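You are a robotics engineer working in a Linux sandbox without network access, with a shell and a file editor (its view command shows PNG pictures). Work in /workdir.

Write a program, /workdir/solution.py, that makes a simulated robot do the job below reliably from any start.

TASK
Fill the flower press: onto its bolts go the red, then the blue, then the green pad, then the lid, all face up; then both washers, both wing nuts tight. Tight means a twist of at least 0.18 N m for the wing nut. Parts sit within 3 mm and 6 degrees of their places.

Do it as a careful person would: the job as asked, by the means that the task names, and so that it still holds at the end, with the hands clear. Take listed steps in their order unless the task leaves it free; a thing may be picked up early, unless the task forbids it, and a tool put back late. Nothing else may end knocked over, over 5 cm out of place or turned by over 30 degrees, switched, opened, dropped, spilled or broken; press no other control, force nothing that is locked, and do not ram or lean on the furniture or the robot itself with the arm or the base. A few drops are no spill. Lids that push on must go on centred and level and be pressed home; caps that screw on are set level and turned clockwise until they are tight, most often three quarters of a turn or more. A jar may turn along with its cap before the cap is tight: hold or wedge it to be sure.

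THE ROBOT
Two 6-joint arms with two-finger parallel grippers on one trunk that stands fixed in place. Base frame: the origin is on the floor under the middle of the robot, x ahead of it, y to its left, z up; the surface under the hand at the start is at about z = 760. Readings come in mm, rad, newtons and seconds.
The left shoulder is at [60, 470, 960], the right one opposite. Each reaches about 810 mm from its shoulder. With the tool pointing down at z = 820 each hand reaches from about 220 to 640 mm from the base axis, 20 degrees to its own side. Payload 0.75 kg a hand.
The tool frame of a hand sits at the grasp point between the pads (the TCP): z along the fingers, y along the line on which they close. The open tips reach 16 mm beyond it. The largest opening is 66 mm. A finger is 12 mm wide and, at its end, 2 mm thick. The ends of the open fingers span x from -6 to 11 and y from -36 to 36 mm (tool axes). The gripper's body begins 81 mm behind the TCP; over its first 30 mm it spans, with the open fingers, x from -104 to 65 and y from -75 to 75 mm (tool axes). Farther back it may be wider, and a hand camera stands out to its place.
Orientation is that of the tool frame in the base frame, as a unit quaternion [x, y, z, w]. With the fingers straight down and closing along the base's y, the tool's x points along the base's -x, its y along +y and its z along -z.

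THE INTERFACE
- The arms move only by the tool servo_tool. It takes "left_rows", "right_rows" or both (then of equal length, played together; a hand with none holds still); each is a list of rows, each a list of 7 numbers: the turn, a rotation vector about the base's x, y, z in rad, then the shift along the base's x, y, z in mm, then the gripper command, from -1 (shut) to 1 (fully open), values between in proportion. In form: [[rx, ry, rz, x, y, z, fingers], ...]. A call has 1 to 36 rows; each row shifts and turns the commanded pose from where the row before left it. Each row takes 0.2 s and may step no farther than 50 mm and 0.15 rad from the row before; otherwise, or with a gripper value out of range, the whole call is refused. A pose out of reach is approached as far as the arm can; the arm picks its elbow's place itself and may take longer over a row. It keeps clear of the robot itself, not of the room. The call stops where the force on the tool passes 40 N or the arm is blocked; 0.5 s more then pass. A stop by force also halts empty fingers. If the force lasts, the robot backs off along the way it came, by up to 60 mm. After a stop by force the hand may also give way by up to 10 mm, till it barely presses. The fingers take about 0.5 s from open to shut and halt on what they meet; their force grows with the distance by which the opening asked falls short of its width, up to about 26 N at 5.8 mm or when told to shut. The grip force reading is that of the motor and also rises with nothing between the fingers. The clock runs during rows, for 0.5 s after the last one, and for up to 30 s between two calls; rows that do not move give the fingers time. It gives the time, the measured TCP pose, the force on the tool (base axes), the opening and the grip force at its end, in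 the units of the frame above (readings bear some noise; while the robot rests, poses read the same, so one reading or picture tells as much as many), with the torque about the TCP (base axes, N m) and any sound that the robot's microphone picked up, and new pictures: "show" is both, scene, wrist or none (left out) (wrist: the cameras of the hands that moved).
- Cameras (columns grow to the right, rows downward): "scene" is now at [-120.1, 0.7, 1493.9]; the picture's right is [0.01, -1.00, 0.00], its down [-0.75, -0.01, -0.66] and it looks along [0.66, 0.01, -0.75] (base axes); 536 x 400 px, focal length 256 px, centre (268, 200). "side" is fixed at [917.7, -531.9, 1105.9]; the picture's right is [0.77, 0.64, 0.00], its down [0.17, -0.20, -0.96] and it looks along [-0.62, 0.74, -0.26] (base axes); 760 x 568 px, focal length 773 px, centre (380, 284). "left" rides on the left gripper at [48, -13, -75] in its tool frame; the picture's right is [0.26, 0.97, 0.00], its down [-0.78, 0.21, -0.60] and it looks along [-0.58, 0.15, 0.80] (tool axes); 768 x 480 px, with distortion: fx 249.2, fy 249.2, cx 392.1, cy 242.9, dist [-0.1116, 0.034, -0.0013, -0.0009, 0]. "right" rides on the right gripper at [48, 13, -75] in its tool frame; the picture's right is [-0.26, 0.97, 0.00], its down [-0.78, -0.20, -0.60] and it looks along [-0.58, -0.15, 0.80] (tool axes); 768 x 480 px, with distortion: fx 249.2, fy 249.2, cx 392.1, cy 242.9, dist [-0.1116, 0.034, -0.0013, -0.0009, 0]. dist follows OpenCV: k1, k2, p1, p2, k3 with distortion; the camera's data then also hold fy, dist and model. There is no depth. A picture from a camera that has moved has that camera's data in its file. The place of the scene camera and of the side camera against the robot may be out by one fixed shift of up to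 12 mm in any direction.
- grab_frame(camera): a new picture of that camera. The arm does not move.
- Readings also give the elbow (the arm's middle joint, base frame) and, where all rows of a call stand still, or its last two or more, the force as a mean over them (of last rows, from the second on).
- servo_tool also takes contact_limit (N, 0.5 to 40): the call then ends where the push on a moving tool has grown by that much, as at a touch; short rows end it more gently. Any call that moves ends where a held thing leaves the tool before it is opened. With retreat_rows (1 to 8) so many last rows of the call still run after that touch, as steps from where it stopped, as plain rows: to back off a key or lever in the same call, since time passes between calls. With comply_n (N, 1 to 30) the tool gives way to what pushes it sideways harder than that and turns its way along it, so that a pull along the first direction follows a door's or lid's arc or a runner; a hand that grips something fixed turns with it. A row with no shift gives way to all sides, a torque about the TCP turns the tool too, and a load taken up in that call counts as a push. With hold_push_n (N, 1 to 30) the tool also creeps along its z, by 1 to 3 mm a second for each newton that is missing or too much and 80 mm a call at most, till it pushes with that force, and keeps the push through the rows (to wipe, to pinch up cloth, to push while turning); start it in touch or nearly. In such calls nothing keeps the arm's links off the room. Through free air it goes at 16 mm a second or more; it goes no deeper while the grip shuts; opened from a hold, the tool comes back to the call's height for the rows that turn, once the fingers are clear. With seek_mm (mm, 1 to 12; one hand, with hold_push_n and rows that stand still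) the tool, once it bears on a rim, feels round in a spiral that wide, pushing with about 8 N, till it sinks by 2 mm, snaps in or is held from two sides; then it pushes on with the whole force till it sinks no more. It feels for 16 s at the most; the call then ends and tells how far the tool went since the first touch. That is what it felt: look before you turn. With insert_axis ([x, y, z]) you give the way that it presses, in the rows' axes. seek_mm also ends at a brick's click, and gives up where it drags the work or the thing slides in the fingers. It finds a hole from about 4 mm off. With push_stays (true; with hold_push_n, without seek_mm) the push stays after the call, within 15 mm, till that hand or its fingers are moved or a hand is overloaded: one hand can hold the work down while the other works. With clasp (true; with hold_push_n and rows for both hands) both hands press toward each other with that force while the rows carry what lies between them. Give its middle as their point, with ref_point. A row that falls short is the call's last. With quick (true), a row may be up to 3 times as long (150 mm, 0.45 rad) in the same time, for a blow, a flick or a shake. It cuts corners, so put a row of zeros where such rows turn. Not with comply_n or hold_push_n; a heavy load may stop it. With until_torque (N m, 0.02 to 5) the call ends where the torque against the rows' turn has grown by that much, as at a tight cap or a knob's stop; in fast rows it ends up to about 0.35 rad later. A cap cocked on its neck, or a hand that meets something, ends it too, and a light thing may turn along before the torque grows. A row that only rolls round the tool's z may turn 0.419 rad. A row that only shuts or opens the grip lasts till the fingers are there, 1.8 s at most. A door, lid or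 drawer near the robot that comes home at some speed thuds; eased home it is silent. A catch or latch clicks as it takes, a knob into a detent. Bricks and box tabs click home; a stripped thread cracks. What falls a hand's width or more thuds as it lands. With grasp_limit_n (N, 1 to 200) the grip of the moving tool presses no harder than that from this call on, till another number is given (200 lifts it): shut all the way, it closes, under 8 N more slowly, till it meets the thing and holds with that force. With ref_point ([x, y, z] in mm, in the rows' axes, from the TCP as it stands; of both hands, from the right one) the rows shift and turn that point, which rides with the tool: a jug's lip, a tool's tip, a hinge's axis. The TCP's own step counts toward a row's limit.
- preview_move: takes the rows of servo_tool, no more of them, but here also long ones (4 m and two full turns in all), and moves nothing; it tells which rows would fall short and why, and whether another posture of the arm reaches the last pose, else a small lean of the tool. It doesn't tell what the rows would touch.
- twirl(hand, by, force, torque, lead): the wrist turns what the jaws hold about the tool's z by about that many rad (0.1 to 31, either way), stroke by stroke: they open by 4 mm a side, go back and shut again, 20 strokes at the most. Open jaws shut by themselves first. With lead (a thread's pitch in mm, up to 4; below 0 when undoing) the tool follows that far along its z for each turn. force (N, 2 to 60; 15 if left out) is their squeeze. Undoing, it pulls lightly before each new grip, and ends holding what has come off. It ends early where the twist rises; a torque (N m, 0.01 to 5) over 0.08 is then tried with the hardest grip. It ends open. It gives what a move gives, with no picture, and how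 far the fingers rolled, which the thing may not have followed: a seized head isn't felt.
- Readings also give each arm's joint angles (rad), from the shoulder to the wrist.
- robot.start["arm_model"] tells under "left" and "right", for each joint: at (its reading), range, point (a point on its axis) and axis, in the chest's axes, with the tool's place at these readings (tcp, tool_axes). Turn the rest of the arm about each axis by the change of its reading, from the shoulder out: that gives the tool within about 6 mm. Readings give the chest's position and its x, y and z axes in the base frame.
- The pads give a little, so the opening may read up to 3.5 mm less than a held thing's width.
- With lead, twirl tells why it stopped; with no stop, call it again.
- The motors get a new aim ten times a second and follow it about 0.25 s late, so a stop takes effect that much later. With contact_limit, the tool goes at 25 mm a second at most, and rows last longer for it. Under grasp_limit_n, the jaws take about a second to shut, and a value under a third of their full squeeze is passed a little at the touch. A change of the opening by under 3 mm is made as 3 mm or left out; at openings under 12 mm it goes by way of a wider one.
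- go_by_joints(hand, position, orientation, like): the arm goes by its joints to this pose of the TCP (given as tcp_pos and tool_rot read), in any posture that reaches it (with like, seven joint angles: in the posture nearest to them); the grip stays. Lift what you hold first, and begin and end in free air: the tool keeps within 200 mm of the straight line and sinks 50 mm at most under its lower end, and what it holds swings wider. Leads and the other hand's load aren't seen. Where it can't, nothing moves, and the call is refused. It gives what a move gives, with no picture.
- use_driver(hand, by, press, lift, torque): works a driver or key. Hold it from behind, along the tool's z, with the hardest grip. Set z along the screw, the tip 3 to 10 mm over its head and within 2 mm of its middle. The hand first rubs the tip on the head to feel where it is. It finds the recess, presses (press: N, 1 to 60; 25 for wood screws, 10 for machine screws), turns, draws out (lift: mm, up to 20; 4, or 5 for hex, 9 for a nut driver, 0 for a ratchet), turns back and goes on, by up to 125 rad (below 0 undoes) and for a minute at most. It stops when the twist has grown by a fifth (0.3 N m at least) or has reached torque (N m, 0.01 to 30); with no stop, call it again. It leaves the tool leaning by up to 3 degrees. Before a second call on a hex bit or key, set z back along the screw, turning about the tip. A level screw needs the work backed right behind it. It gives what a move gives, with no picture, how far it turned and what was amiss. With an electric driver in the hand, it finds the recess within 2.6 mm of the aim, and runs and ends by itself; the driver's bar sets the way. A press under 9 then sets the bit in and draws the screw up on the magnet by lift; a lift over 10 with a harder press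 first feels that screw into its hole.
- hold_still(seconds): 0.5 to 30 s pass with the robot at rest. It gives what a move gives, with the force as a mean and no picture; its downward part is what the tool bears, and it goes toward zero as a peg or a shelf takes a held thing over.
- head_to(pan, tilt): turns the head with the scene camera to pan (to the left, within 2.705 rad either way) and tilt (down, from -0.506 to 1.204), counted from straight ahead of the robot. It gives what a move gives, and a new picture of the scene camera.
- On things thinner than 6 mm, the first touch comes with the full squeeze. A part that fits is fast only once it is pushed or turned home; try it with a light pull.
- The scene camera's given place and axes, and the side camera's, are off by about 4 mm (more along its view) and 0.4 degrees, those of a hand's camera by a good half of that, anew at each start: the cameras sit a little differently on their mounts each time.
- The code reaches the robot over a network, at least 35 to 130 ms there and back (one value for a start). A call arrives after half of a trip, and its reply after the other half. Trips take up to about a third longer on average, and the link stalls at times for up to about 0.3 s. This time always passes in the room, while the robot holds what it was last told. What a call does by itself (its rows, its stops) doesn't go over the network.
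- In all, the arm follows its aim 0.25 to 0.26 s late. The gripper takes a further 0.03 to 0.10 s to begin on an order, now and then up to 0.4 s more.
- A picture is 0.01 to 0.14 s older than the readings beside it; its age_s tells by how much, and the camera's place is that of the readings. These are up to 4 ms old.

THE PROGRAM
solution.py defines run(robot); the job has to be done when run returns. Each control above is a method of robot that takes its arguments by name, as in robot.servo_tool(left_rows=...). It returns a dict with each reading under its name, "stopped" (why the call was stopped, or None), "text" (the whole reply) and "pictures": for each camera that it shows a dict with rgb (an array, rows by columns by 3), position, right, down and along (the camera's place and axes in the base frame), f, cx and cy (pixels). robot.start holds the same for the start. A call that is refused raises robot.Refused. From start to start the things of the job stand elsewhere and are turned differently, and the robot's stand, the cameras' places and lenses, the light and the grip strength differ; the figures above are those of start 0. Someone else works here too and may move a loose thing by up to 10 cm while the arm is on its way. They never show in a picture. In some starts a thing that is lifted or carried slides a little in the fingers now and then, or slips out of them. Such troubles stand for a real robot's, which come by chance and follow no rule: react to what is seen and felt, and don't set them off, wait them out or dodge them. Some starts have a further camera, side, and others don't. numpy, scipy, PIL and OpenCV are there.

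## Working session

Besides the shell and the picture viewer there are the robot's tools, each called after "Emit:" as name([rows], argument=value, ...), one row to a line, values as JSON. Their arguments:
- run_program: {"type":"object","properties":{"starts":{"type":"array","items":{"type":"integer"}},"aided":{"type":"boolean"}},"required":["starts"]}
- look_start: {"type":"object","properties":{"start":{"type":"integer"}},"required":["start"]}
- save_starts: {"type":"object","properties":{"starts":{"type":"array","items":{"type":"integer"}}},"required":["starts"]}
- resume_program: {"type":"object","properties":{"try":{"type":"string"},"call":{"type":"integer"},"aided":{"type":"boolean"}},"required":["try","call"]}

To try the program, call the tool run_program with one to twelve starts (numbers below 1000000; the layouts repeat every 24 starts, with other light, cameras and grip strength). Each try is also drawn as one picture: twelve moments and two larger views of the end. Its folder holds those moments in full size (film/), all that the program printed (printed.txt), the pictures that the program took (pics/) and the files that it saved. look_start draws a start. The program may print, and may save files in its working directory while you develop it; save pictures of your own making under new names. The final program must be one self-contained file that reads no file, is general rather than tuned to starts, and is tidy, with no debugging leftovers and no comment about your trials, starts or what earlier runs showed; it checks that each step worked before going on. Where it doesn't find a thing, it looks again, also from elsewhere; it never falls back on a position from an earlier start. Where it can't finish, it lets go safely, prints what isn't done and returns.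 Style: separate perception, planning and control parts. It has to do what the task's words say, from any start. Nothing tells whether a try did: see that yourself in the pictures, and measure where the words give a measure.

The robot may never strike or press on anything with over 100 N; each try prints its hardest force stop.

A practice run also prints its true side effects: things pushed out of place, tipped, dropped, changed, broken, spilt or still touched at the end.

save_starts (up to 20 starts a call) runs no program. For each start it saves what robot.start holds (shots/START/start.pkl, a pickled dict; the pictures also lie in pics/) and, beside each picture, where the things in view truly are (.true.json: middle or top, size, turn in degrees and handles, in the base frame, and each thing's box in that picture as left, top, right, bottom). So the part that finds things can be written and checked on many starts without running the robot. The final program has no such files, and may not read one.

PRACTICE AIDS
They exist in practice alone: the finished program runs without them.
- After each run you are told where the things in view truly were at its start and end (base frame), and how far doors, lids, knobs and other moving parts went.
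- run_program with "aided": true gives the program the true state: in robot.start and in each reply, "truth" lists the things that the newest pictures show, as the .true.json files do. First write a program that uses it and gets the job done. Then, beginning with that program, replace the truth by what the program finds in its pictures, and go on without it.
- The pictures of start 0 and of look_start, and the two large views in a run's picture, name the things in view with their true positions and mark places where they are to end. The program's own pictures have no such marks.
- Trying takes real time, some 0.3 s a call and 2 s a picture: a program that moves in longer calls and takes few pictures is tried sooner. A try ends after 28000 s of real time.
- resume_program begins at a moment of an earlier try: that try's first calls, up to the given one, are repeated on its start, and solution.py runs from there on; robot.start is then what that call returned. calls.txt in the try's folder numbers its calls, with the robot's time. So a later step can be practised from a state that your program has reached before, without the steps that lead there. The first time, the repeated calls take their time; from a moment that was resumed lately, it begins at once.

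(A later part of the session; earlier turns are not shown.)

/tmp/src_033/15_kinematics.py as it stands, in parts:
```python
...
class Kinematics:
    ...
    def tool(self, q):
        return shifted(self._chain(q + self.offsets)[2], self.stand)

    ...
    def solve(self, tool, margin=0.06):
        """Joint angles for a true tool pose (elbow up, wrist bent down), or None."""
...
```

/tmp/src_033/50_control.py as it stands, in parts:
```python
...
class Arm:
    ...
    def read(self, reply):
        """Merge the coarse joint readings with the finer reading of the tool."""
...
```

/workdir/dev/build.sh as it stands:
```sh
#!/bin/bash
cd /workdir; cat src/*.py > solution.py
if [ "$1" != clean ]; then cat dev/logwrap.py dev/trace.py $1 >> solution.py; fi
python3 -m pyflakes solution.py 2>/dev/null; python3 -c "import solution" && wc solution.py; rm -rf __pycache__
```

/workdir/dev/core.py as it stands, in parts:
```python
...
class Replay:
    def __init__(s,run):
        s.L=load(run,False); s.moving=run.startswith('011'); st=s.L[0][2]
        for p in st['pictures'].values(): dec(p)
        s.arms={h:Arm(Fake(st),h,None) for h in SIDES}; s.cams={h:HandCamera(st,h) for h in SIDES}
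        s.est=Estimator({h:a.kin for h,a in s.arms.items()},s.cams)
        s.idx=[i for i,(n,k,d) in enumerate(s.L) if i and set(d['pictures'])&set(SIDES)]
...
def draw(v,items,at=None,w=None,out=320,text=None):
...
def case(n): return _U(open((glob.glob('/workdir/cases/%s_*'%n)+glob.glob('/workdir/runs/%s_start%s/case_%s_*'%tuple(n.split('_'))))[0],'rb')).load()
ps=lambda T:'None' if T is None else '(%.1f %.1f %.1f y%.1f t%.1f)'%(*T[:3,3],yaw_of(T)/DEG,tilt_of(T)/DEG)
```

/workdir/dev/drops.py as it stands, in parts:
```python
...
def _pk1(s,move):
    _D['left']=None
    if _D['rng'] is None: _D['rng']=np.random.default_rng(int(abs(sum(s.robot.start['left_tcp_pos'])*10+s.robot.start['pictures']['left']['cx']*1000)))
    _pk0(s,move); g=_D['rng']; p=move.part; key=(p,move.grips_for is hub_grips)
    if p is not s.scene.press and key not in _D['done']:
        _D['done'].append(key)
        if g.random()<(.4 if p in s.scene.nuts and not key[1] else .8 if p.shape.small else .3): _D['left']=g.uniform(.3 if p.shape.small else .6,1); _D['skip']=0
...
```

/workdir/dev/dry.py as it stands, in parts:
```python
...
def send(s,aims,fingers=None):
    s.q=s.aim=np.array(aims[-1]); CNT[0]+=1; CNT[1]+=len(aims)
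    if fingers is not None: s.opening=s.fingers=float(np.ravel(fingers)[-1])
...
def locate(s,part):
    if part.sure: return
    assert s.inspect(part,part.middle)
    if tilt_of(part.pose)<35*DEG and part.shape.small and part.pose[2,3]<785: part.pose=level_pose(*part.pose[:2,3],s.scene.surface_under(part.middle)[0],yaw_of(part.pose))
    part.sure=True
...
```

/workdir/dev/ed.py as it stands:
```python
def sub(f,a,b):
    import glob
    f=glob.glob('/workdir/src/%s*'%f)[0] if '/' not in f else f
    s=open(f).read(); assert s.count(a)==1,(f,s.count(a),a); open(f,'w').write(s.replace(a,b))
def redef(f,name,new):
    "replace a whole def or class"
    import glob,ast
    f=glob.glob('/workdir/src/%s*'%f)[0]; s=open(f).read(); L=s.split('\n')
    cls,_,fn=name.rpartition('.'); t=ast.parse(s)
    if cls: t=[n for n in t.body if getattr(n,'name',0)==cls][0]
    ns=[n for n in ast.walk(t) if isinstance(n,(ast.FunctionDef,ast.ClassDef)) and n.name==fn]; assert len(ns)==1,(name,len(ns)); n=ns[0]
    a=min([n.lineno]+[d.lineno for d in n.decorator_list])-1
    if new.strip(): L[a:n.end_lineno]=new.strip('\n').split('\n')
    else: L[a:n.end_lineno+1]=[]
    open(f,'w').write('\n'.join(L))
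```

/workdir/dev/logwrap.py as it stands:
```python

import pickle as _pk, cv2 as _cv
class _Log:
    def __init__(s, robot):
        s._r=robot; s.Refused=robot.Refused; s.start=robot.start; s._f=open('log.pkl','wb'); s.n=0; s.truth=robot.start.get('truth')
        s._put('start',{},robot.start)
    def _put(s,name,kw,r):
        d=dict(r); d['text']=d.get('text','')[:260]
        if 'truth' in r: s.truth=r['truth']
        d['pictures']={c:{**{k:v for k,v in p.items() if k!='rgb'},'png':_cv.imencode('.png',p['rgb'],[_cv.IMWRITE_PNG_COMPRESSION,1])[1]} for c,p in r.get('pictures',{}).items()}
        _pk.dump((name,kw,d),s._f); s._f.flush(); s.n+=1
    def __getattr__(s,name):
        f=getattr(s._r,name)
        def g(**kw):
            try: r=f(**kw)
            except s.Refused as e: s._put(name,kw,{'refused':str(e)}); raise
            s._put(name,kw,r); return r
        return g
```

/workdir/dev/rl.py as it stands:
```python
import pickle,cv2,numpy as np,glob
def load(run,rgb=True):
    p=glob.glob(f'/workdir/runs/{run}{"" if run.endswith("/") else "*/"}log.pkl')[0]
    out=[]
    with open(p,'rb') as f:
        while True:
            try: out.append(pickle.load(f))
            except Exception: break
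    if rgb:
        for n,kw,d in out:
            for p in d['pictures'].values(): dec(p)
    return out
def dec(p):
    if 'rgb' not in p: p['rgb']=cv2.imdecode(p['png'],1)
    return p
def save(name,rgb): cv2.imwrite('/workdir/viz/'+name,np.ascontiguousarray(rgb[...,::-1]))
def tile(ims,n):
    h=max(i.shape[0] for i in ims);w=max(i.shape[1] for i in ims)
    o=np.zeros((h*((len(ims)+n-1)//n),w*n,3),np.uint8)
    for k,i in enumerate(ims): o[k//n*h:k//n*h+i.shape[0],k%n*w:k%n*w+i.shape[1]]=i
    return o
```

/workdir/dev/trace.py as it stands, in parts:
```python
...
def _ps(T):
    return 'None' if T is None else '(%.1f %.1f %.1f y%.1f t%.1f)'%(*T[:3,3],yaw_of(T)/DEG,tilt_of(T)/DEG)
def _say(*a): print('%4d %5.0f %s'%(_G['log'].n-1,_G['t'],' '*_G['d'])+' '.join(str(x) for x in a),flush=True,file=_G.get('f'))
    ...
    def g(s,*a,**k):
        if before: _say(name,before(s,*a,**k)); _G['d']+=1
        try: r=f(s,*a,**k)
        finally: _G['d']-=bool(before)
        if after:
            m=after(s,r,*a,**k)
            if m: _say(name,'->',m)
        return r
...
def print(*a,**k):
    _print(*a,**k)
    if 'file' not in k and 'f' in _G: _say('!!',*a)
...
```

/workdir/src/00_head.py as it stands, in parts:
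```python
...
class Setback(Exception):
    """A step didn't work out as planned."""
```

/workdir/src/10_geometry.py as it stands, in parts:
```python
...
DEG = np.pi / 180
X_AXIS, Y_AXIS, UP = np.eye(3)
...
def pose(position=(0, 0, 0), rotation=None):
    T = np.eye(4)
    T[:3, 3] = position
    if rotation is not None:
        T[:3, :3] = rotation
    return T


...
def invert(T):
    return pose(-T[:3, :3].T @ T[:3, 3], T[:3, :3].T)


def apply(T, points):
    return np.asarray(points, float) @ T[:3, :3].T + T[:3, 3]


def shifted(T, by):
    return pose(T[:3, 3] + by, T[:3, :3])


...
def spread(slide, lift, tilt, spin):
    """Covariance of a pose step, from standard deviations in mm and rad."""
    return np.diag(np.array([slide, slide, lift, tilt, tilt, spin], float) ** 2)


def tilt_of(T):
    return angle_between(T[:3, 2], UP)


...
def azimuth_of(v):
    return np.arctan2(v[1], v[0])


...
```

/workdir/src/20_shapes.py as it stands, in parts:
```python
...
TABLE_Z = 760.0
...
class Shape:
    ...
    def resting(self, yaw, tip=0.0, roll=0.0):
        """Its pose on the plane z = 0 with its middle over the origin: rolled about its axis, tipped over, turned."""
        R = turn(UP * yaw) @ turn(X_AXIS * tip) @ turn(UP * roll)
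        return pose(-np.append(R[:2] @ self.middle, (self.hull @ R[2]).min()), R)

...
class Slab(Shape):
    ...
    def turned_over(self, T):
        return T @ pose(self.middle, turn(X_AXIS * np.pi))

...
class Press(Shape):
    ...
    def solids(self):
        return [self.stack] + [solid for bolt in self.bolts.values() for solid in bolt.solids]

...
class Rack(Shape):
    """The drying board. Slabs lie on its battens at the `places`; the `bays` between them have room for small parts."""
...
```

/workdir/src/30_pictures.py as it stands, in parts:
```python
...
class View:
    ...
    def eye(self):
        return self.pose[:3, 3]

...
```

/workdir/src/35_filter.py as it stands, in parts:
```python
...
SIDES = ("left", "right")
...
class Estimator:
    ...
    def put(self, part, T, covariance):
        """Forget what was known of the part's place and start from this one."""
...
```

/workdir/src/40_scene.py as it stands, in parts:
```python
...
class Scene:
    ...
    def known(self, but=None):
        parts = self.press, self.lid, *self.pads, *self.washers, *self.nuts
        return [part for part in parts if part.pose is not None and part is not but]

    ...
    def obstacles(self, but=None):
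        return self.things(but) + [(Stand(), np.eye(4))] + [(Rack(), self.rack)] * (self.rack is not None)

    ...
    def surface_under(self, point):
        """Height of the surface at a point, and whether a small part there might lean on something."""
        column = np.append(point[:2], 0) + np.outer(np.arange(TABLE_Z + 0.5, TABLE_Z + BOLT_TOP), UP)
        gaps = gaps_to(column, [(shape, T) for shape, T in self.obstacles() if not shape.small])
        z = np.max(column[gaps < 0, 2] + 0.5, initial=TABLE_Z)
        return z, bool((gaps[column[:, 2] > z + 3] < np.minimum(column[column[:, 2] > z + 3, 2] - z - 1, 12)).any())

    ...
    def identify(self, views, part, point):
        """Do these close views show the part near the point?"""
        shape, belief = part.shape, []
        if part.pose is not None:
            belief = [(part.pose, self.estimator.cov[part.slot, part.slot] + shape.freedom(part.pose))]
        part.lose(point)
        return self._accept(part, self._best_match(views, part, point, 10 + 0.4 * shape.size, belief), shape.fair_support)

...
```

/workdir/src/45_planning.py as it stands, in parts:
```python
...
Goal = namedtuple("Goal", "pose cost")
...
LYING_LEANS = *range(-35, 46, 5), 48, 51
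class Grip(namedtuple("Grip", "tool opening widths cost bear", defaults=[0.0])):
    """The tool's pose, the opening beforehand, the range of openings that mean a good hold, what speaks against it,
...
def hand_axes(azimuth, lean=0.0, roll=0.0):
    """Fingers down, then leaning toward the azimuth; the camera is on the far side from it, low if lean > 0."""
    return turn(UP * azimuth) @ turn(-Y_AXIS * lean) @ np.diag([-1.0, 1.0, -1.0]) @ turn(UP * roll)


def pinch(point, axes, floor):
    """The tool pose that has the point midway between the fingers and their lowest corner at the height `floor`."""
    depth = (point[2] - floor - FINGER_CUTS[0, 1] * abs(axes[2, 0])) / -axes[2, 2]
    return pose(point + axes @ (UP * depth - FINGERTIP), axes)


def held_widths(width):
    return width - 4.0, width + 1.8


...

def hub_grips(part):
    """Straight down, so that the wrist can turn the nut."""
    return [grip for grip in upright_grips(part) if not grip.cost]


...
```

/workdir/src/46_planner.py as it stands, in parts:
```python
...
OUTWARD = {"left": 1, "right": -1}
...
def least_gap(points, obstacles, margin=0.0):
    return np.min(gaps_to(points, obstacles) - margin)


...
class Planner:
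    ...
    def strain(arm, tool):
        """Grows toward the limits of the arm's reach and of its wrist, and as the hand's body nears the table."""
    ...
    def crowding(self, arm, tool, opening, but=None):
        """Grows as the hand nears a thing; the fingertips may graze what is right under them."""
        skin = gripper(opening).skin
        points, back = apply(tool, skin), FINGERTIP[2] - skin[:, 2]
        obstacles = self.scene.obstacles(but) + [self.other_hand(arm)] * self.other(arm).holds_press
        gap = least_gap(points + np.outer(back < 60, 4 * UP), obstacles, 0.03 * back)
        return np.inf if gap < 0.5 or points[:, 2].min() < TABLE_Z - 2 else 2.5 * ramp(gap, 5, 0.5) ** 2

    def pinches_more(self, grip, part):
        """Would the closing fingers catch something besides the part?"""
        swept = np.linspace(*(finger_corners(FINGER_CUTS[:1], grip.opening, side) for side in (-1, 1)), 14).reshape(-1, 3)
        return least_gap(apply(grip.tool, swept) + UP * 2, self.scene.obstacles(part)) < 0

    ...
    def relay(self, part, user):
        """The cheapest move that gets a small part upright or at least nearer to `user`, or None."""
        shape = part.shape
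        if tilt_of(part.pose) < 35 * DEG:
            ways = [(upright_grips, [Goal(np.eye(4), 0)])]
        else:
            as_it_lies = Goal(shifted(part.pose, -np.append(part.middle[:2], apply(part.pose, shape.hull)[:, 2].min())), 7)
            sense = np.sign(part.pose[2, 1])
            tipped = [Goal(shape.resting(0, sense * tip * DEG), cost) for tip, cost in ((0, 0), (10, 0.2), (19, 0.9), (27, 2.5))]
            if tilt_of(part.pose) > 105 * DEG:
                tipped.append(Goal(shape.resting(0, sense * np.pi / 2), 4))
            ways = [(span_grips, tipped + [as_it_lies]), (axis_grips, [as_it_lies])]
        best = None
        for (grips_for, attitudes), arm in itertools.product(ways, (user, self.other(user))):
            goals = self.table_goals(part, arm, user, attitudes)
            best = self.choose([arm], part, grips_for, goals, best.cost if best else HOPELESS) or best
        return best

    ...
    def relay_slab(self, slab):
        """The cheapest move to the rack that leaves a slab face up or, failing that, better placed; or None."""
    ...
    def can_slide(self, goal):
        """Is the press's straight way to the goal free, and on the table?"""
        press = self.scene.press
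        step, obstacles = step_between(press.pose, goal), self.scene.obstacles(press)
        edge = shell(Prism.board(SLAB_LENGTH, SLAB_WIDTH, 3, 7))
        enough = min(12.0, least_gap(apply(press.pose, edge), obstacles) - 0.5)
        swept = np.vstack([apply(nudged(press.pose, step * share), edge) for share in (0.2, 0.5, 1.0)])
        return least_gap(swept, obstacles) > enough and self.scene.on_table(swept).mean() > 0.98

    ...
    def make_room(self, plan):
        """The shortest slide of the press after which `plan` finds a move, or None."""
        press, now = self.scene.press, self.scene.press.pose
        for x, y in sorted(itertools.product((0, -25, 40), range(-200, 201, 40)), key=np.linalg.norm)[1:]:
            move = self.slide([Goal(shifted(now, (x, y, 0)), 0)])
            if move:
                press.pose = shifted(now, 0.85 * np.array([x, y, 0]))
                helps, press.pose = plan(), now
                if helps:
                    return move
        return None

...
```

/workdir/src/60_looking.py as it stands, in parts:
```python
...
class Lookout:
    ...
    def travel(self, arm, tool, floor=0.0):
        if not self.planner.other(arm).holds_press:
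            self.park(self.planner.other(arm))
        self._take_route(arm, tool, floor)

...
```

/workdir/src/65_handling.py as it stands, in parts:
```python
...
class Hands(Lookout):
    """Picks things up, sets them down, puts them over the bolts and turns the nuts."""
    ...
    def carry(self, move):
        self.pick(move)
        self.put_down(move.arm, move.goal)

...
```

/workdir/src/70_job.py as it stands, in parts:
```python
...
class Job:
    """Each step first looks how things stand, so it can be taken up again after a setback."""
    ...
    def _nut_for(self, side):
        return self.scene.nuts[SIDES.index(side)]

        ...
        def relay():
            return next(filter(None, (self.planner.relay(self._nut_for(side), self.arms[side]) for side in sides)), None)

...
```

```bash
cd /workdir/runs; rm -rf /tmp/src_035; cp -r ../src /tmp/src_035; awk '/== tighten the left/{f=1} f' 035_start111/trace.txt | sed -n 12,48p | cut -c1-170; echo; awk '/== stand/{f=1} f' 035_start118/trace.txt | grep -v "_follow\|reset" | sed -n 1,52p | cut -c1-170; echo;  awk '/== slide/{f=1} f' 035_start103/trace.txt | cut -c1-170 | head
```

```text
 747  1520  _follow -> wing nut Nut 0.52 n62 d[ 0.15 -0.25 -0.33  0.06  0.24  0.67]
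 751  1526  _lower_around -> miss [-0.55 -0.38  0.26 -0.1   0.13 -0.29]
 752  1528  shut_on -> True 11.8
 754  1538 DROP wing nut (473.1 170.0 827.9 y-114.4 t0.5) 0.0
 754  1538 !! Setback in 'tighten the left wing nut': injected drop
 761  1550 _follow -> press Press 0.79 n70 d[ 0.92  0.7   0.37 -0.26  0.04 -0.05]
 761  1550 inspect wing nut [473.08 170.01 767.  ]
 763  1557  reset_aim -> left False
 773  1574 _accept -> wing nut False 0.28 (473.6 162.3 768.7 y42.1 t86.5)
 773  1574 _accept -> wing nut False 0.00 None
 773  1574 _accept -> wing nut False 0.00 None
 773  1574 _accept -> wing nut True 0.54 (424.3 211.0 772.4 y172.3 t87.3)
 773  1574 !! Setback in 'tighten the left wing nut': no hand can get at the wing nut
 773  1574 inspect wing nut [425.33 218.87 772.82]
 782  1618 _accept -> wing nut True 0.54 (424.3 210.6 772.5 y171.4 t83.9)
 782  1618 !! Setback in 'tighten the left wing nut': no hand can get at the wing nut
 782  1618 inspect wing nut [425.55 218.48 773.39]
 791  1662 _accept -> wing nut True 0.54 (424.3 210.5 772.6 y171.1 t82.7)
 791  1662 !! Setback in 'tighten the left wing nut': no hand can get at the wing nut
 791  1662 inspect wing nut [425.59 218.33 773.61]
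 800  1706 _accept -> wing nut True 0.52 (424.5 210.5 772.8 y172.4 t82.2)
 800  1706 pick left wing nut (424.5 210.5 772.8 y172.4 t82.2) span_grips c3.6 lean -35/37 goal (496.0 223.4 761.1 y0.0 t10.0)
 805  1716  _follow -> wing nut Nut 0.61 n40 d[-0.01  0.56  1.32  0.08  0.06 -0.25]
 808  1718  _follow -> wing nut Nut 0.57 n51 d[ 0.14  0.06 -0.03  0.31 -0.15  0.06]
 816  1730  _lower_around -> miss [-0.77  0.63 -1.25 -0.94 -0.11 -0.04]
 817  1732  shut_on -> True 33.1
 821  1745 let_go (495.1 222.7 761.0 y-0.1 t10.2)
 823  1750 inspect wing nut [495.12 221.27 767.  ]
 833  1767 _accept -> wing nut True 0.41 (496.3 221.2 760.0 y0.4 t0.0)
 833  1767 pick right press (498.9 72.8 760.0 y84.8 t0.0) press c1.5 lean -30/-30 goal (495.9 72.3 759.7 y84.9 t0.3)
 838  1784  _follow -> press Press 0.81 n66 d[ 0.68  0.42  0.07 -0.07 -0.01 -0.03]
 841  1786  _follow -> press Press 0.84 n42 d[ 0.58  0.44 -0.    0.14 -0.08 -0.04]
 844  1791  _lower_around -> miss [-0.22 -0.13 -0.34 -0.21  0.08  0.14]
 845  1793  shut_on -> True 49.8
 847  1796 hold_press -> (498.5 73.8 760.0 y84.7 t0.0)
 847  1796 pick left wing nut (496.3 221.2 760.0 y0.4 t0.0) hub_grips c0.1 lean 0/0 goal (496.3 221.2 760.0 y0.4 t0.0)
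 852  1806  _follow -> wing nut Nut 0.41 n49 d[-0.16 -0.02  0.67 -0.1  -0.    0.44]

 514   997 == stand the wing nuts up cpu 77
 514   997 pick left wing nut (573.0 284.9 766.4 y14.9 t90.1) span_grips c5.2 lean -10/53 goal (350.7 222.5 769.0 y150.0 t27.0)
 529  1021  _lower_around -> miss [-0.54  0.89  1.45  0.23  0.37  0.07]
 530  1022  shut_on -> True 32.8
 531  1029 DROP wing nut (481.8 237.4 849.6 y63.0 t92.6) 0.0
 531  1029 !! Setback in 'stand the wing nuts up': injected drop
 533  1033 inspect wing nut [492.66 234.54 767.  ]
 544  1055 _accept -> wing nut False 0.26 (488.6 210.2 760.0 y124.1 t0.0)
 544  1055 _accept -> wing nut True 0.67 (593.2 253.8 760.0 y138.2 t0.1)
 544  1055 pick right wing nut (473.1 -51.8 766.5 y-88.3 t90.2) span_grips c1.5 lean -35/45 goal (466.7 -163.2 761.1 y-150.0 t10.0)
 558  1090  _lower_around -> miss [-0.74 -0.37 -0.69 -0.26 -0.45 -0.02]
 559  1092  shut_on -> True 32.8
 560  1096 DROP wing nut (458.0 -150.5 792.5 y-116.9 t60.5) 0.0
 560  1096 !! Setback in 'stand the wing nuts up': injected drop
 562  1101 inspect wing nut [ 452.23 -147.44  767.  ]
 573  1119 _accept -> wing nut False 0.00 None
 573  1119 _accept -> wing nut False 0.33 (484.9 24.8 766.5 y-83.2 t90.2)
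 573  1119 _accept -> wing nut False 0.00 None
 573  1119 _accept -> wing nut False 0.27 (542.5 -52.7 766.5 y-138.9 t90.1)
 573  1119 _accept -> wing nut False 0.31 (549.2 -246.4 766.5 y-167.7 t90.2)
 573  1119 _accept -> wing nut False 0.34 (404.4 -38.0 763.8 y88.6 t6.2)
 573  1119 inspect wing nut [472.  21. 767.]
 582  1156 _accept -> wing nut False 0.27 (453.5 28.1 760.0 y167.6 t0.1)
 620  1229 _accept -> wing nut False 0.00 None
 620  1229 _accept -> wing nut True 0.53 (380.6 -101.6 766.7 y-92.6 t89.4)
 620  1229 pick right wing nut (380.6 -101.6 766.7 y-92.6 t89.4) span_grips c2.7 lean 45/-35 goal (373.0 -139.6 761.1 y0.0 t10.0)
 636  1261  _lower_around -> miss [-1.17 -1.29 -2.07  0.   -0.85 -0.1 ]
 637  1263  shut_on -> False 8.8
 637  1263 !! Setback in 'stand the wing nuts up': the fingers missed the wing nut
 639  1267 inspect wing nut [ 372.03 -101.02  766.87]
 649  1285 _accept -> wing nut True 0.56 (384.8 -99.6 766.5 y-49.1 t89.1)
 649  1285 pick right wing nut (384.8 -99.6 766.5 y-49.1 t89.1) span_grips c4.9 lean -25/45 goal (376.7 -139.7 762.1 y60.0 t19.0)
 664  1312 !! Setback in 'stand the wing nuts up': the right hand is held up
 666  1316 inspect wing nut [ 378.63 -104.56  766.51]
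 676  1335 _accept -> wing nut True 0.54 (384.1 -98.8 766.2 y-46.5 t87.8)
 676  1335 pick right wing nut (384.1 -98.8 766.2 y-46.5 t87.8) span_grips c6.0 lean -20/49 goal (381.3 -142.3 762.1 y-120.0 t19.0)
 692  1365 !! Setback in 'stand the wing nuts up': the right hand is held up
 694  1369 inspect wing nut [ 378.02 -104.36  766.36]
 704  1388 _accept -> wing nut True 0.55 (384.6 -98.8 766.2 y-47.7 t88.4)
 704  1388 pick right wing nut (384.6 -98.8 766.2 y-47.7 t88.4) span_grips c8.1 lean -20/50 goal (381.3 -142.3 762.1 y-120.0 t19.0)
 721  1419  _lower_around -> miss [-0.45  0.05 -1.96 -0.22  0.51 -0.49]
 722  1421  shut_on -> True 32.5
 725  1430 let_go (380.5 -142.0 764.6 y-120.1 t18.6)
 727  1435 inspect wing nut [ 378.28 -140.65  767.  ]
 737  1452 _accept -> wing nut True 0.59 (384.7 -147.0 760.1 y61.1 t0.1)
 737  1452 == tighten the right wing nut cpu 137
 737  1452 pick left press (459.9 126.2 759.5 y89.1 t0.4) press c1.5 lean -30/-30 goal (435.9 26.2 759.5 y89.1 t0.4)
 749  1477  _lower_around -> miss [ 0.57  0.36  0.4   0.44  0.16 -0.21]
 750  1479  shut_on -> True 49.4
 753  1486 hold_press -> (438.5 26.9 760.0 y88.8 t0.0)
 753  1486 pick right wing nut (384.7 -147.0 760.1 y61.1 t0.1) hub_grips c0.0 lean 0/0 goal (384.7 -147.0 760.1 y61.1 t0.1)
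 764  1503  _lower_around -> miss [-0.12  0.22  0.65  0.14 -0.03  0.08]

1115  2206 == slide the press back to its place cpu 132
1115  2206 pick left press (496.7 50.5 760.0 y90.3 t0.0) press_grips c1.0 lean 20/20 goal (519.2 48.2 759.6 y105.8 t0.3)
1120  2218  _follow -> press Press None
1123  2222  _follow -> press Press None
1126  2225  _follow -> press Press None
1126  2225 !! Setback in 'slide the press back to its place': the press is no longer where it was
1128  2229 inspect press [496.65  50.56 813.  ]
1137  2245 _accept -> press True 0.80 (496.0 52.0 760.0 y90.1 t0.1)
1137  2245 pick left press (496.0 52.0 760.0 y90.1 t0.1) press_grips c1.1 lean -30/-30 goal (519.2 48.2 759.6 y105.8 t0.3)
1142  2254  _follow -> press Press 0.83 n67 d[-0.06 -0.31 -0.17  0.13  0.03 -0.04]
```

```bash
cd /workdir; export OMP_NUM_THREADS=1 OPENBLAS_NUM_THREADS=1; ls runs/035_start111/ | tr '\n' ' '; cat > /tmp/c4.py <<'E'
exec(open('/workdir/dev/core.py').read())
job,views,part,point,truth=case('035_111_782'); s=job.scene; P=job.planner; print(s.identify(views,part,point),ps(part.pose),ps(s.rack),ps(s.press.pose),apply(invert(s.rack),part.middle))
for a in P.arms.values():
    for gf in (span_grips,axis_grips):
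        gs=[g for g in gf(part) if P.strain(a,g.tool)<99]; print(a.side,gf.__name__,len(gs),sum(P.crowding(a,g.tool,g.opening,part)<99 for g in gs),sum(not P.pinches_more(g,part) for g in gs))
save('a.png',tile([draw(v,[(part.shape,part.pose,(255,0,0)),(Rack(),s.rack,(0,255,0))],part.middle,110,400) for v in views],3))
rng=np.random.default_rng(0); bad=[];n=0
for part in (part,s.washers[0]):
  n=0;bad=[]
  while n<150:
    p=np.array([rng.uniform(330,620),rng.uniform(-200,260),0]); z,_=s.surface_under(p)
    T=shifted(part.shape.resting(rng.uniform(0,6.28),np.pi/2*(rng.random()<(.8 if part in s.nuts else .2))),p+UP*z)
    if least_gap(apply(T,part.shape.hull)+UP*.6,s.obstacles(part))<0 or 770<z<780: continue
    n+=1; part.pose=T
    gfs=(span_grips,axis_grips) if tilt_of(T)>.6 else (upright_grips,)
    ok=any(P.strain(a,g.tool)<99 and not P.pinches_more(g,part) and P.crowding(a,g.tool,g.opening,part)<99 for gf in gfs for g in gf(part) for a in P.arms.values())
    if not ok: bad.append(1); print(ps(T),'press gap %.0f rack gap %.0f'%(least_gap(apply(T,part.shape.hull),[(s.press.shape,s.press.pose)]),least_gap(apply(T,part.shape.hull)*[1,1,0]+UP*(z+4),[(x,s.rack) for x in Rack.solids[z>762:]])))
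  print(part.name,len(bad),n); part.pose=None
E
sed -i 's/Rack.solids\[z>762:\]/Rack.solids[int(z>762):]/' /tmp/c4.py; time python3 /tmp/c4.py
```

```text
calls.txt case_1047_pre.pkl case_169_blu.pkl case_178_pre.pkl case_240_lid.pkl case_307_was.pkl case_374_was.pkl case_420_win.pkl case_447_win.pkl case_456_win.pkl case_488_win.pkl case_522_win.pkl case_724_pre.pkl case_773_win.pkl case_782_win.pkl case_791_win.pkl case_800_win.pkl case_81_was.pkl case_833_win.pkl case_90_win.pkl case_99_win.pkl film film.png log.pkl pics printed.txt solution.py trace.txt True (424.3 210.6 772.5 y171.4 t83.9) (376.6 69.7 760.0 y91.0 t0.0) (498.9 72.8 760.0 y84.8 t0.0) [147.87 -51.55  13.39]
left span_grips 38 0 5
left axis_grips 143 128 0
right span_grips 0 0 0
right axis_grips 0 0 0
(572.7 46.6 766.5 y107.8 t90.0) press gap 48 rack gap 126
(551.2 20.9 766.5 y-169.5 t90.0) press gap 12 rack gap 87
(450.3 137.9 760.0 y-104.1 t0.0) press gap 23 rack gap 0
(363.3 135.3 766.0 y-26.3 t0.0) press gap 99 rack gap -2
(373.1 247.4 766.0 y-39.8 t0.0) press gap 101 rack gap 2
(557.0 55.9 766.5 y103.8 t90.0) press gap 32 rack gap 111
(569.3 95.9 766.5 y-14.9 t90.0) press gap 24 rack gap 105
(440.4 -2.3 766.0 y175.9 t0.0) press gap 9 rack gap 8
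(585.6 34.9 760.0 y123.9 t0.0) press gap 53 rack gap 130
(587.5 24.1 766.5 y-31.6 t90.0) press gap 46 rack gap 120
(565.9 77.3 760.0 y-124.3 t0.0) press gap 32 rack gap 110
(437.1 -15.7 772.5 y-165.2 t90.0) press gap 17 rack gap 7
(574.7 -4.9 760.0 y-7.5 t0.0) press gap 41 rack gap 112
(588.1 76.1 766.5 y14.5 t90.0) press gap 52 rack gap 130
(495.0 179.9 760.0 y-168.5 t0.0) press gap 10 rack gap 35
(552.6 -4.8 766.5 y-148.3 t90.0) press gap 13 rack gap 85
(551.0 57.5 766.5 y80.0 t90.0) press gap 28 rack gap 105
(567.1 61.2 766.5 y171.5 t90.0) press gap 28 rack gap 108
(575.8 117.3 766.5 y-58.9 t90.0) press gap 25 rack gap 110
(614.3 64.3 760.0 y-6.2 t0.0) press gap 74 rack gap 153
(530.2 -37.5 766.5 y-152.8 t90.0) press gap 8 rack gap 63
(551.3 82.0 766.5 y68.9 t90.0) press gap 25 rack gap 104
(571.5 100.1 760.0 y89.4 t0.0) press gap 38 rack gap 121
(538.1 30.9 766.5 y-0.4 t90.0) press gap 2 rack gap 75
(447.8 38.3 766.5 y70.0 t90.0) press gap 2 rack gap 0
(593.5 -14.1 766.5 y138.8 t90.0) press gap 70 rack gap 142
(597.7 11.7 766.5 y-88.3 t90.0) press gap 59 rack gap 134
(592.0 78.7 766.5 y-75.9 t90.0) press gap 46 rack gap 127
(568.5 -120.3 760.0 y-53.6 t0.0) press gap 82 rack gap 109
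(581.6 39.2 766.5 y55.2 t90.0) press gap 57 rack gap 133
(550.1 8.3 766.5 y-6.4 t90.0) press gap 15 rack gap 86
(572.9 48.7 766.5 y-15.9 t90.0) press gap 32 rack gap 108
(543.0 68.3 766.5 y-8.0 t90.0) press gap 2 rack gap 80
wing nut 33 150
(602.9 53.3 760.0 y-28.4 t0.0) press gap 70 rack gap 148
(527.6 -15.0 760.0 y177.1 t0.0) press gap 2 rack gap 71
(545.2 44.4 760.0 y-65.1 t0.0) press gap 14 rack gap 90
(540.5 59.1 760.0 y25.3 t0.0) press gap 8 rack gap 86
(584.5 31.9 760.0 y136.4 t0.0) press gap 54 rack gap 129
(578.9 10.3 760.0 y45.4 t0.0) press gap 50 rack gap 123
(458.6 -30.3 770.0 y85.5 t90.0) press gap 6 rack gap 11
(462.3 42.1 770.0 y-115.0 t90.0) press gap 5 rack gap 7
washer 8 150
real	0m5.734s
user	0m4.785s
sys	0m0.084s
```

View /workdir/viz/a.png

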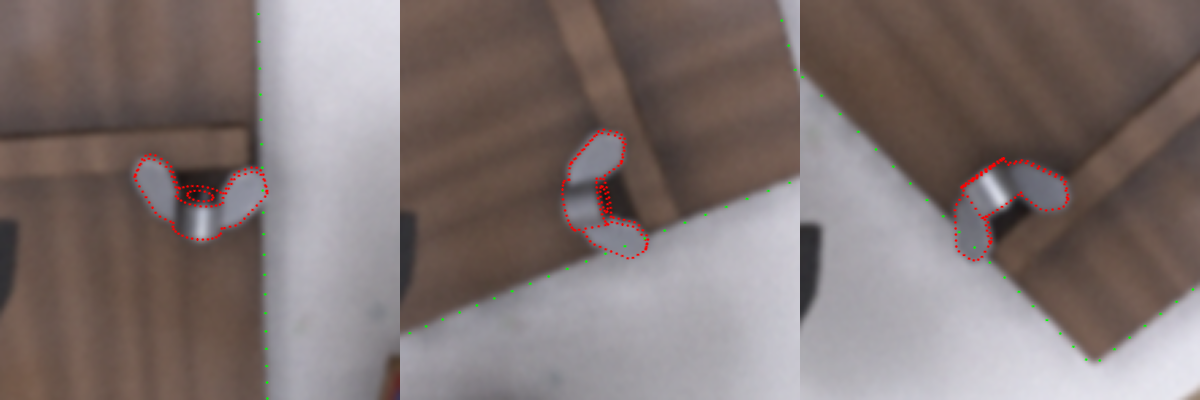

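```bash
cd /workdir; export OMP_NUM_THREADS=1 OPENBLAS_NUM_THREADS=1; cat > /tmp/e1.py <<'E'
exec(open('/workdir/dev/ed.py').read())
sub('45','''def hub_grips(part):''','''def wing_grips(part):
    """A standing nut by the tips of its wings, where there is no getting at its hub."""
    return [Grip(part.pose @ pinch(part.shape.waist, hand_axes(azimuth * DEG, lean * DEG), 7.5),
                 round(part.shape.size + 10), held_widths(part.shape.size), 2 + (lean / 30) ** 2)
            for azimuth in (-90, 90) for lean in LYING_LEANS]


def hub_grips(part):''')
sub('46','''            ways = [(upright_grips, [Goal(np.eye(4), 0)])]''','''            ways = [(grips_for, [Goal(np.eye(4), 0)]) for grips_for in (upright_grips, wing_grips)[:1 + isinstance(shape, Nut)]]''')
E
python3 /tmp/e1.py; cat > /tmp/c4.py <<'E'
exec(open('/workdir/dev/core.py').read())
job,views,part,point,truth=case(sys.argv[1]); s=job.scene; P=job.planner; P.failures.clear(); part.pose=None; print(ps(s.press.pose),ps(s.rack),[(p.name,ps(p.pose)) for p in s.known()])
rng=np.random.default_rng(0); c=s.press.middle
n=0;bad=[]
while n<int(sys.argv[2]):
    p=np.array([c[0]+rng.uniform(-130,150),c[1]+rng.uniform(-200,190),0]); z,_=s.surface_under(p)
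    T=shifted(part.shape.resting(rng.uniform(0,6.28),np.pi/2*(rng.random()<(.8 if part in s.nuts else .2))),p+UP*z)
    if least_gap(apply(T,part.shape.hull)+UP*.6,s.obstacles(part))<0 or 770<z<780: continue
    n+=1; part.pose=T; user=P.arms[SIDES[n%2]]
    gfs=(span_grips,axis_grips) if tilt_of(T)>.6 else (upright_grips,wing_grips)[:1+(part in s.nuts)]
    ok=any(P.strain(a,g.tool)<99 and not P.pinches_more(g,part) and P.crowding(a,g.tool,g.opening,part)<99 for gf in gfs for g in gf(part) for a in P.arms.values())
    if not ok:
        t=time.time(); m=P.make_room(lambda:P.relay(part,user)); bad.append(not m)
        if not m: print(ps(T),user.side,'press gap %.0f rack gap %.0f'%(least_gap(apply(T,part.shape.hull),[(s.press.shape,s.press.pose)]),least_gap(apply(T,part.shape.hull)*[1,1,0]+UP*(z+4),[(x,s.rack) for x in Rack.solids[int(z>762):]])),'%.0fs'%(time.time()-t),flush=True)
print(part.name,sum(bad),len(bad),n)
E
time timeout 550 python3 /tmp/c4.py 035_111_782 120
```

```text
(498.9 72.8 760.0 y84.8 t0.0) (376.6 69.7 760.0 y91.0 t0.0) [('press', '(498.9 72.8 760.0 y84.8 t0.0)')]
(605.2 38.2 760.0 y-7.5 t0.0) right press gap 67 rack gap 143 7s
(641.1 13.3 766.5 y61.5 t90.0) right press gap 119 rack gap 192 31s
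(536.9 99.3 766.5 y122.5 t90.0) left press gap 6 rack gap 89 8s
(550.8 137.2 766.5 y30.5 t90.0) left press gap 14 rack gap 99 8s
wing nut 4 25 120
real	3m41.309s
user	3m33.873s
sys	0m6.955s
```

```bash
cd /workdir; export OMP_NUM_THREADS=1 OPENBLAS_NUM_THREADS=1; cat > /tmp/e1.py <<'E'
exec(open('/workdir/dev/ed.py').read())
redef('45','wing_grips','''def askew_grips(part):
    """A standing nut by its hub from another side, only to move it; the fingers turn its wings out of their way."""
    return [Grip(part.pose @ pinch(UP * 5.5, hand_axes((side + askew) * DEG, lean * DEG), 1.0), round(part.shape.size + 6),
                 (part.shape.width - 4, part.shape.width + 8), 1 + (lean / 30) ** 2 + (askew / 35) ** 2)
            for side in (0, 180) for askew in (-25, 25, -45, 45, -60, 60) for lean in LYING_LEANS]
''')
sub('46','(upright_grips, wing_grips)','(upright_grips, askew_grips)')
sub('46','obstacles) - 0.5)','obstacles) - 3)')
sub('46','itertools.product((0, -25, 40), range(-200, 201, 40))','itertools.product((0, -12, -25, 15, 40), range(-200, 201, 40))')
E
python3 /tmp/e1.py; sed -i 's/wing_grips/askew_grips/' /tmp/c4.py; time timeout 550 python3 /tmp/c4.py 035_111_782 120
```

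```text
(498.9 72.8 760.0 y84.8 t0.0) (376.6 69.7 760.0 y91.0 t0.0) [('press', '(498.9 72.8 760.0 y84.8 t0.0)')]
(641.1 13.3 766.5 y61.5 t90.0) right press gap 119 rack gap 192 44s
(631.2 24.0 760.0 y59.3 t0.0) left press gap 102 rack gap 175 11s
wing nut 2 22 120
real	4m47.820s
user	4m40.109s
sys	0m7.592s
```

```bash
cd /workdir; export OMP_NUM_THREADS=1 OPENBLAS_NUM_THREADS=1; cat > dev/hard.py <<'E'

_D={'rng':None,'done':[]}
def _rng(s):
    if _D['rng'] is None:
        g=_D['rng']=np.random.default_rng(int(abs(sum(s.robot.start['left_tcp_pos'])*10+s.robot.start['pictures']['left']['cx']*1000)))
        _D['flip']=[*s.scene.pads,s.scene.lid][g.integers(4)]
    return _D['rng']
_pk0=Hands.pick
def _pk1(s,move):
    g=_rng(s); _pk0(s,move); p=move.part; a=move.arm
    if p.shape.small and p not in _D['done'] and (p in s.scene.washers or move.grips_for is hub_grips):
        _D['done'].append(p)
        if g.random()<.6:
            at=apply(s.scene.press.pose,[OUTWARD[a.side]*g.uniform(20,75),-g.uniform(42,55),0]); at[2]=TABLE_Z+45
            T=pose(at,hand_axes(azimuth_of(at-a.kin.shoulder),10*DEG))
            if a.kin.solve(T) is None: T=pose(at,hand_axes(azimuth_of(at-a.kin.shoulder),25*DEG))
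            s.travel(a,shifted(T,UP*25)); a.send([a.aim]*8,[min(a.opening+16,66)]*4+[0]*4); _say('DROP',p.name,_ps(a.tool@a.load.hold))
            raise Setback('injected drop')
Hands.pick=_pk1
_st0=Job.stack
def _st1(s,slab):
    _rng(s.hands)
    if slab is _D['flip']:
        _D['flip']=None; s.hands.locate(slab); T=slab.pose; slab.pose=slab.shape.turned_over(T); m=s.planner.relay_slab(slab); _say('FLIP',m and m.cost)
        if m: s.hands.carry(m)
        else: slab.pose=T
    _st0(s,slab)
Job.stack=_st1
_sp0=Job.steps
def _sp1(s):
    L=list(_sp0(s)); return L[:-1]+[('again',functools.partial(s.fasten,'right'))]+L[-1:]
Job.steps=_sp1
_fa0=Job.fasten
def _fa1(s,side):
    nut=s._nut_for(side); b=s.bolts[side]
    if side in _D:
        b.solids.pop(); s.hands.locate(s.press); s.scene.estimator.put(nut,s.press.pose@_D.pop(side),spread(1.5,.5,.02,.1))
    _fa0(s,side); _D[side]=_D['last']
_tn0=Hands.turn_nut
def _tn1(s,arm,nut,seat):
    r=_tn0(s,arm,nut,seat); _D['last']=invert(s.scene.press.pose)@nut.pose
    if not r and _rng(s).random()<.05: raise Setback('injected break')
    return r
Job.fasten=_fa1; Hands.turn_nut=_tn1
E
dev/build.sh dev/hard.py
```

```text
  2919  16881 145888 solution.py
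```

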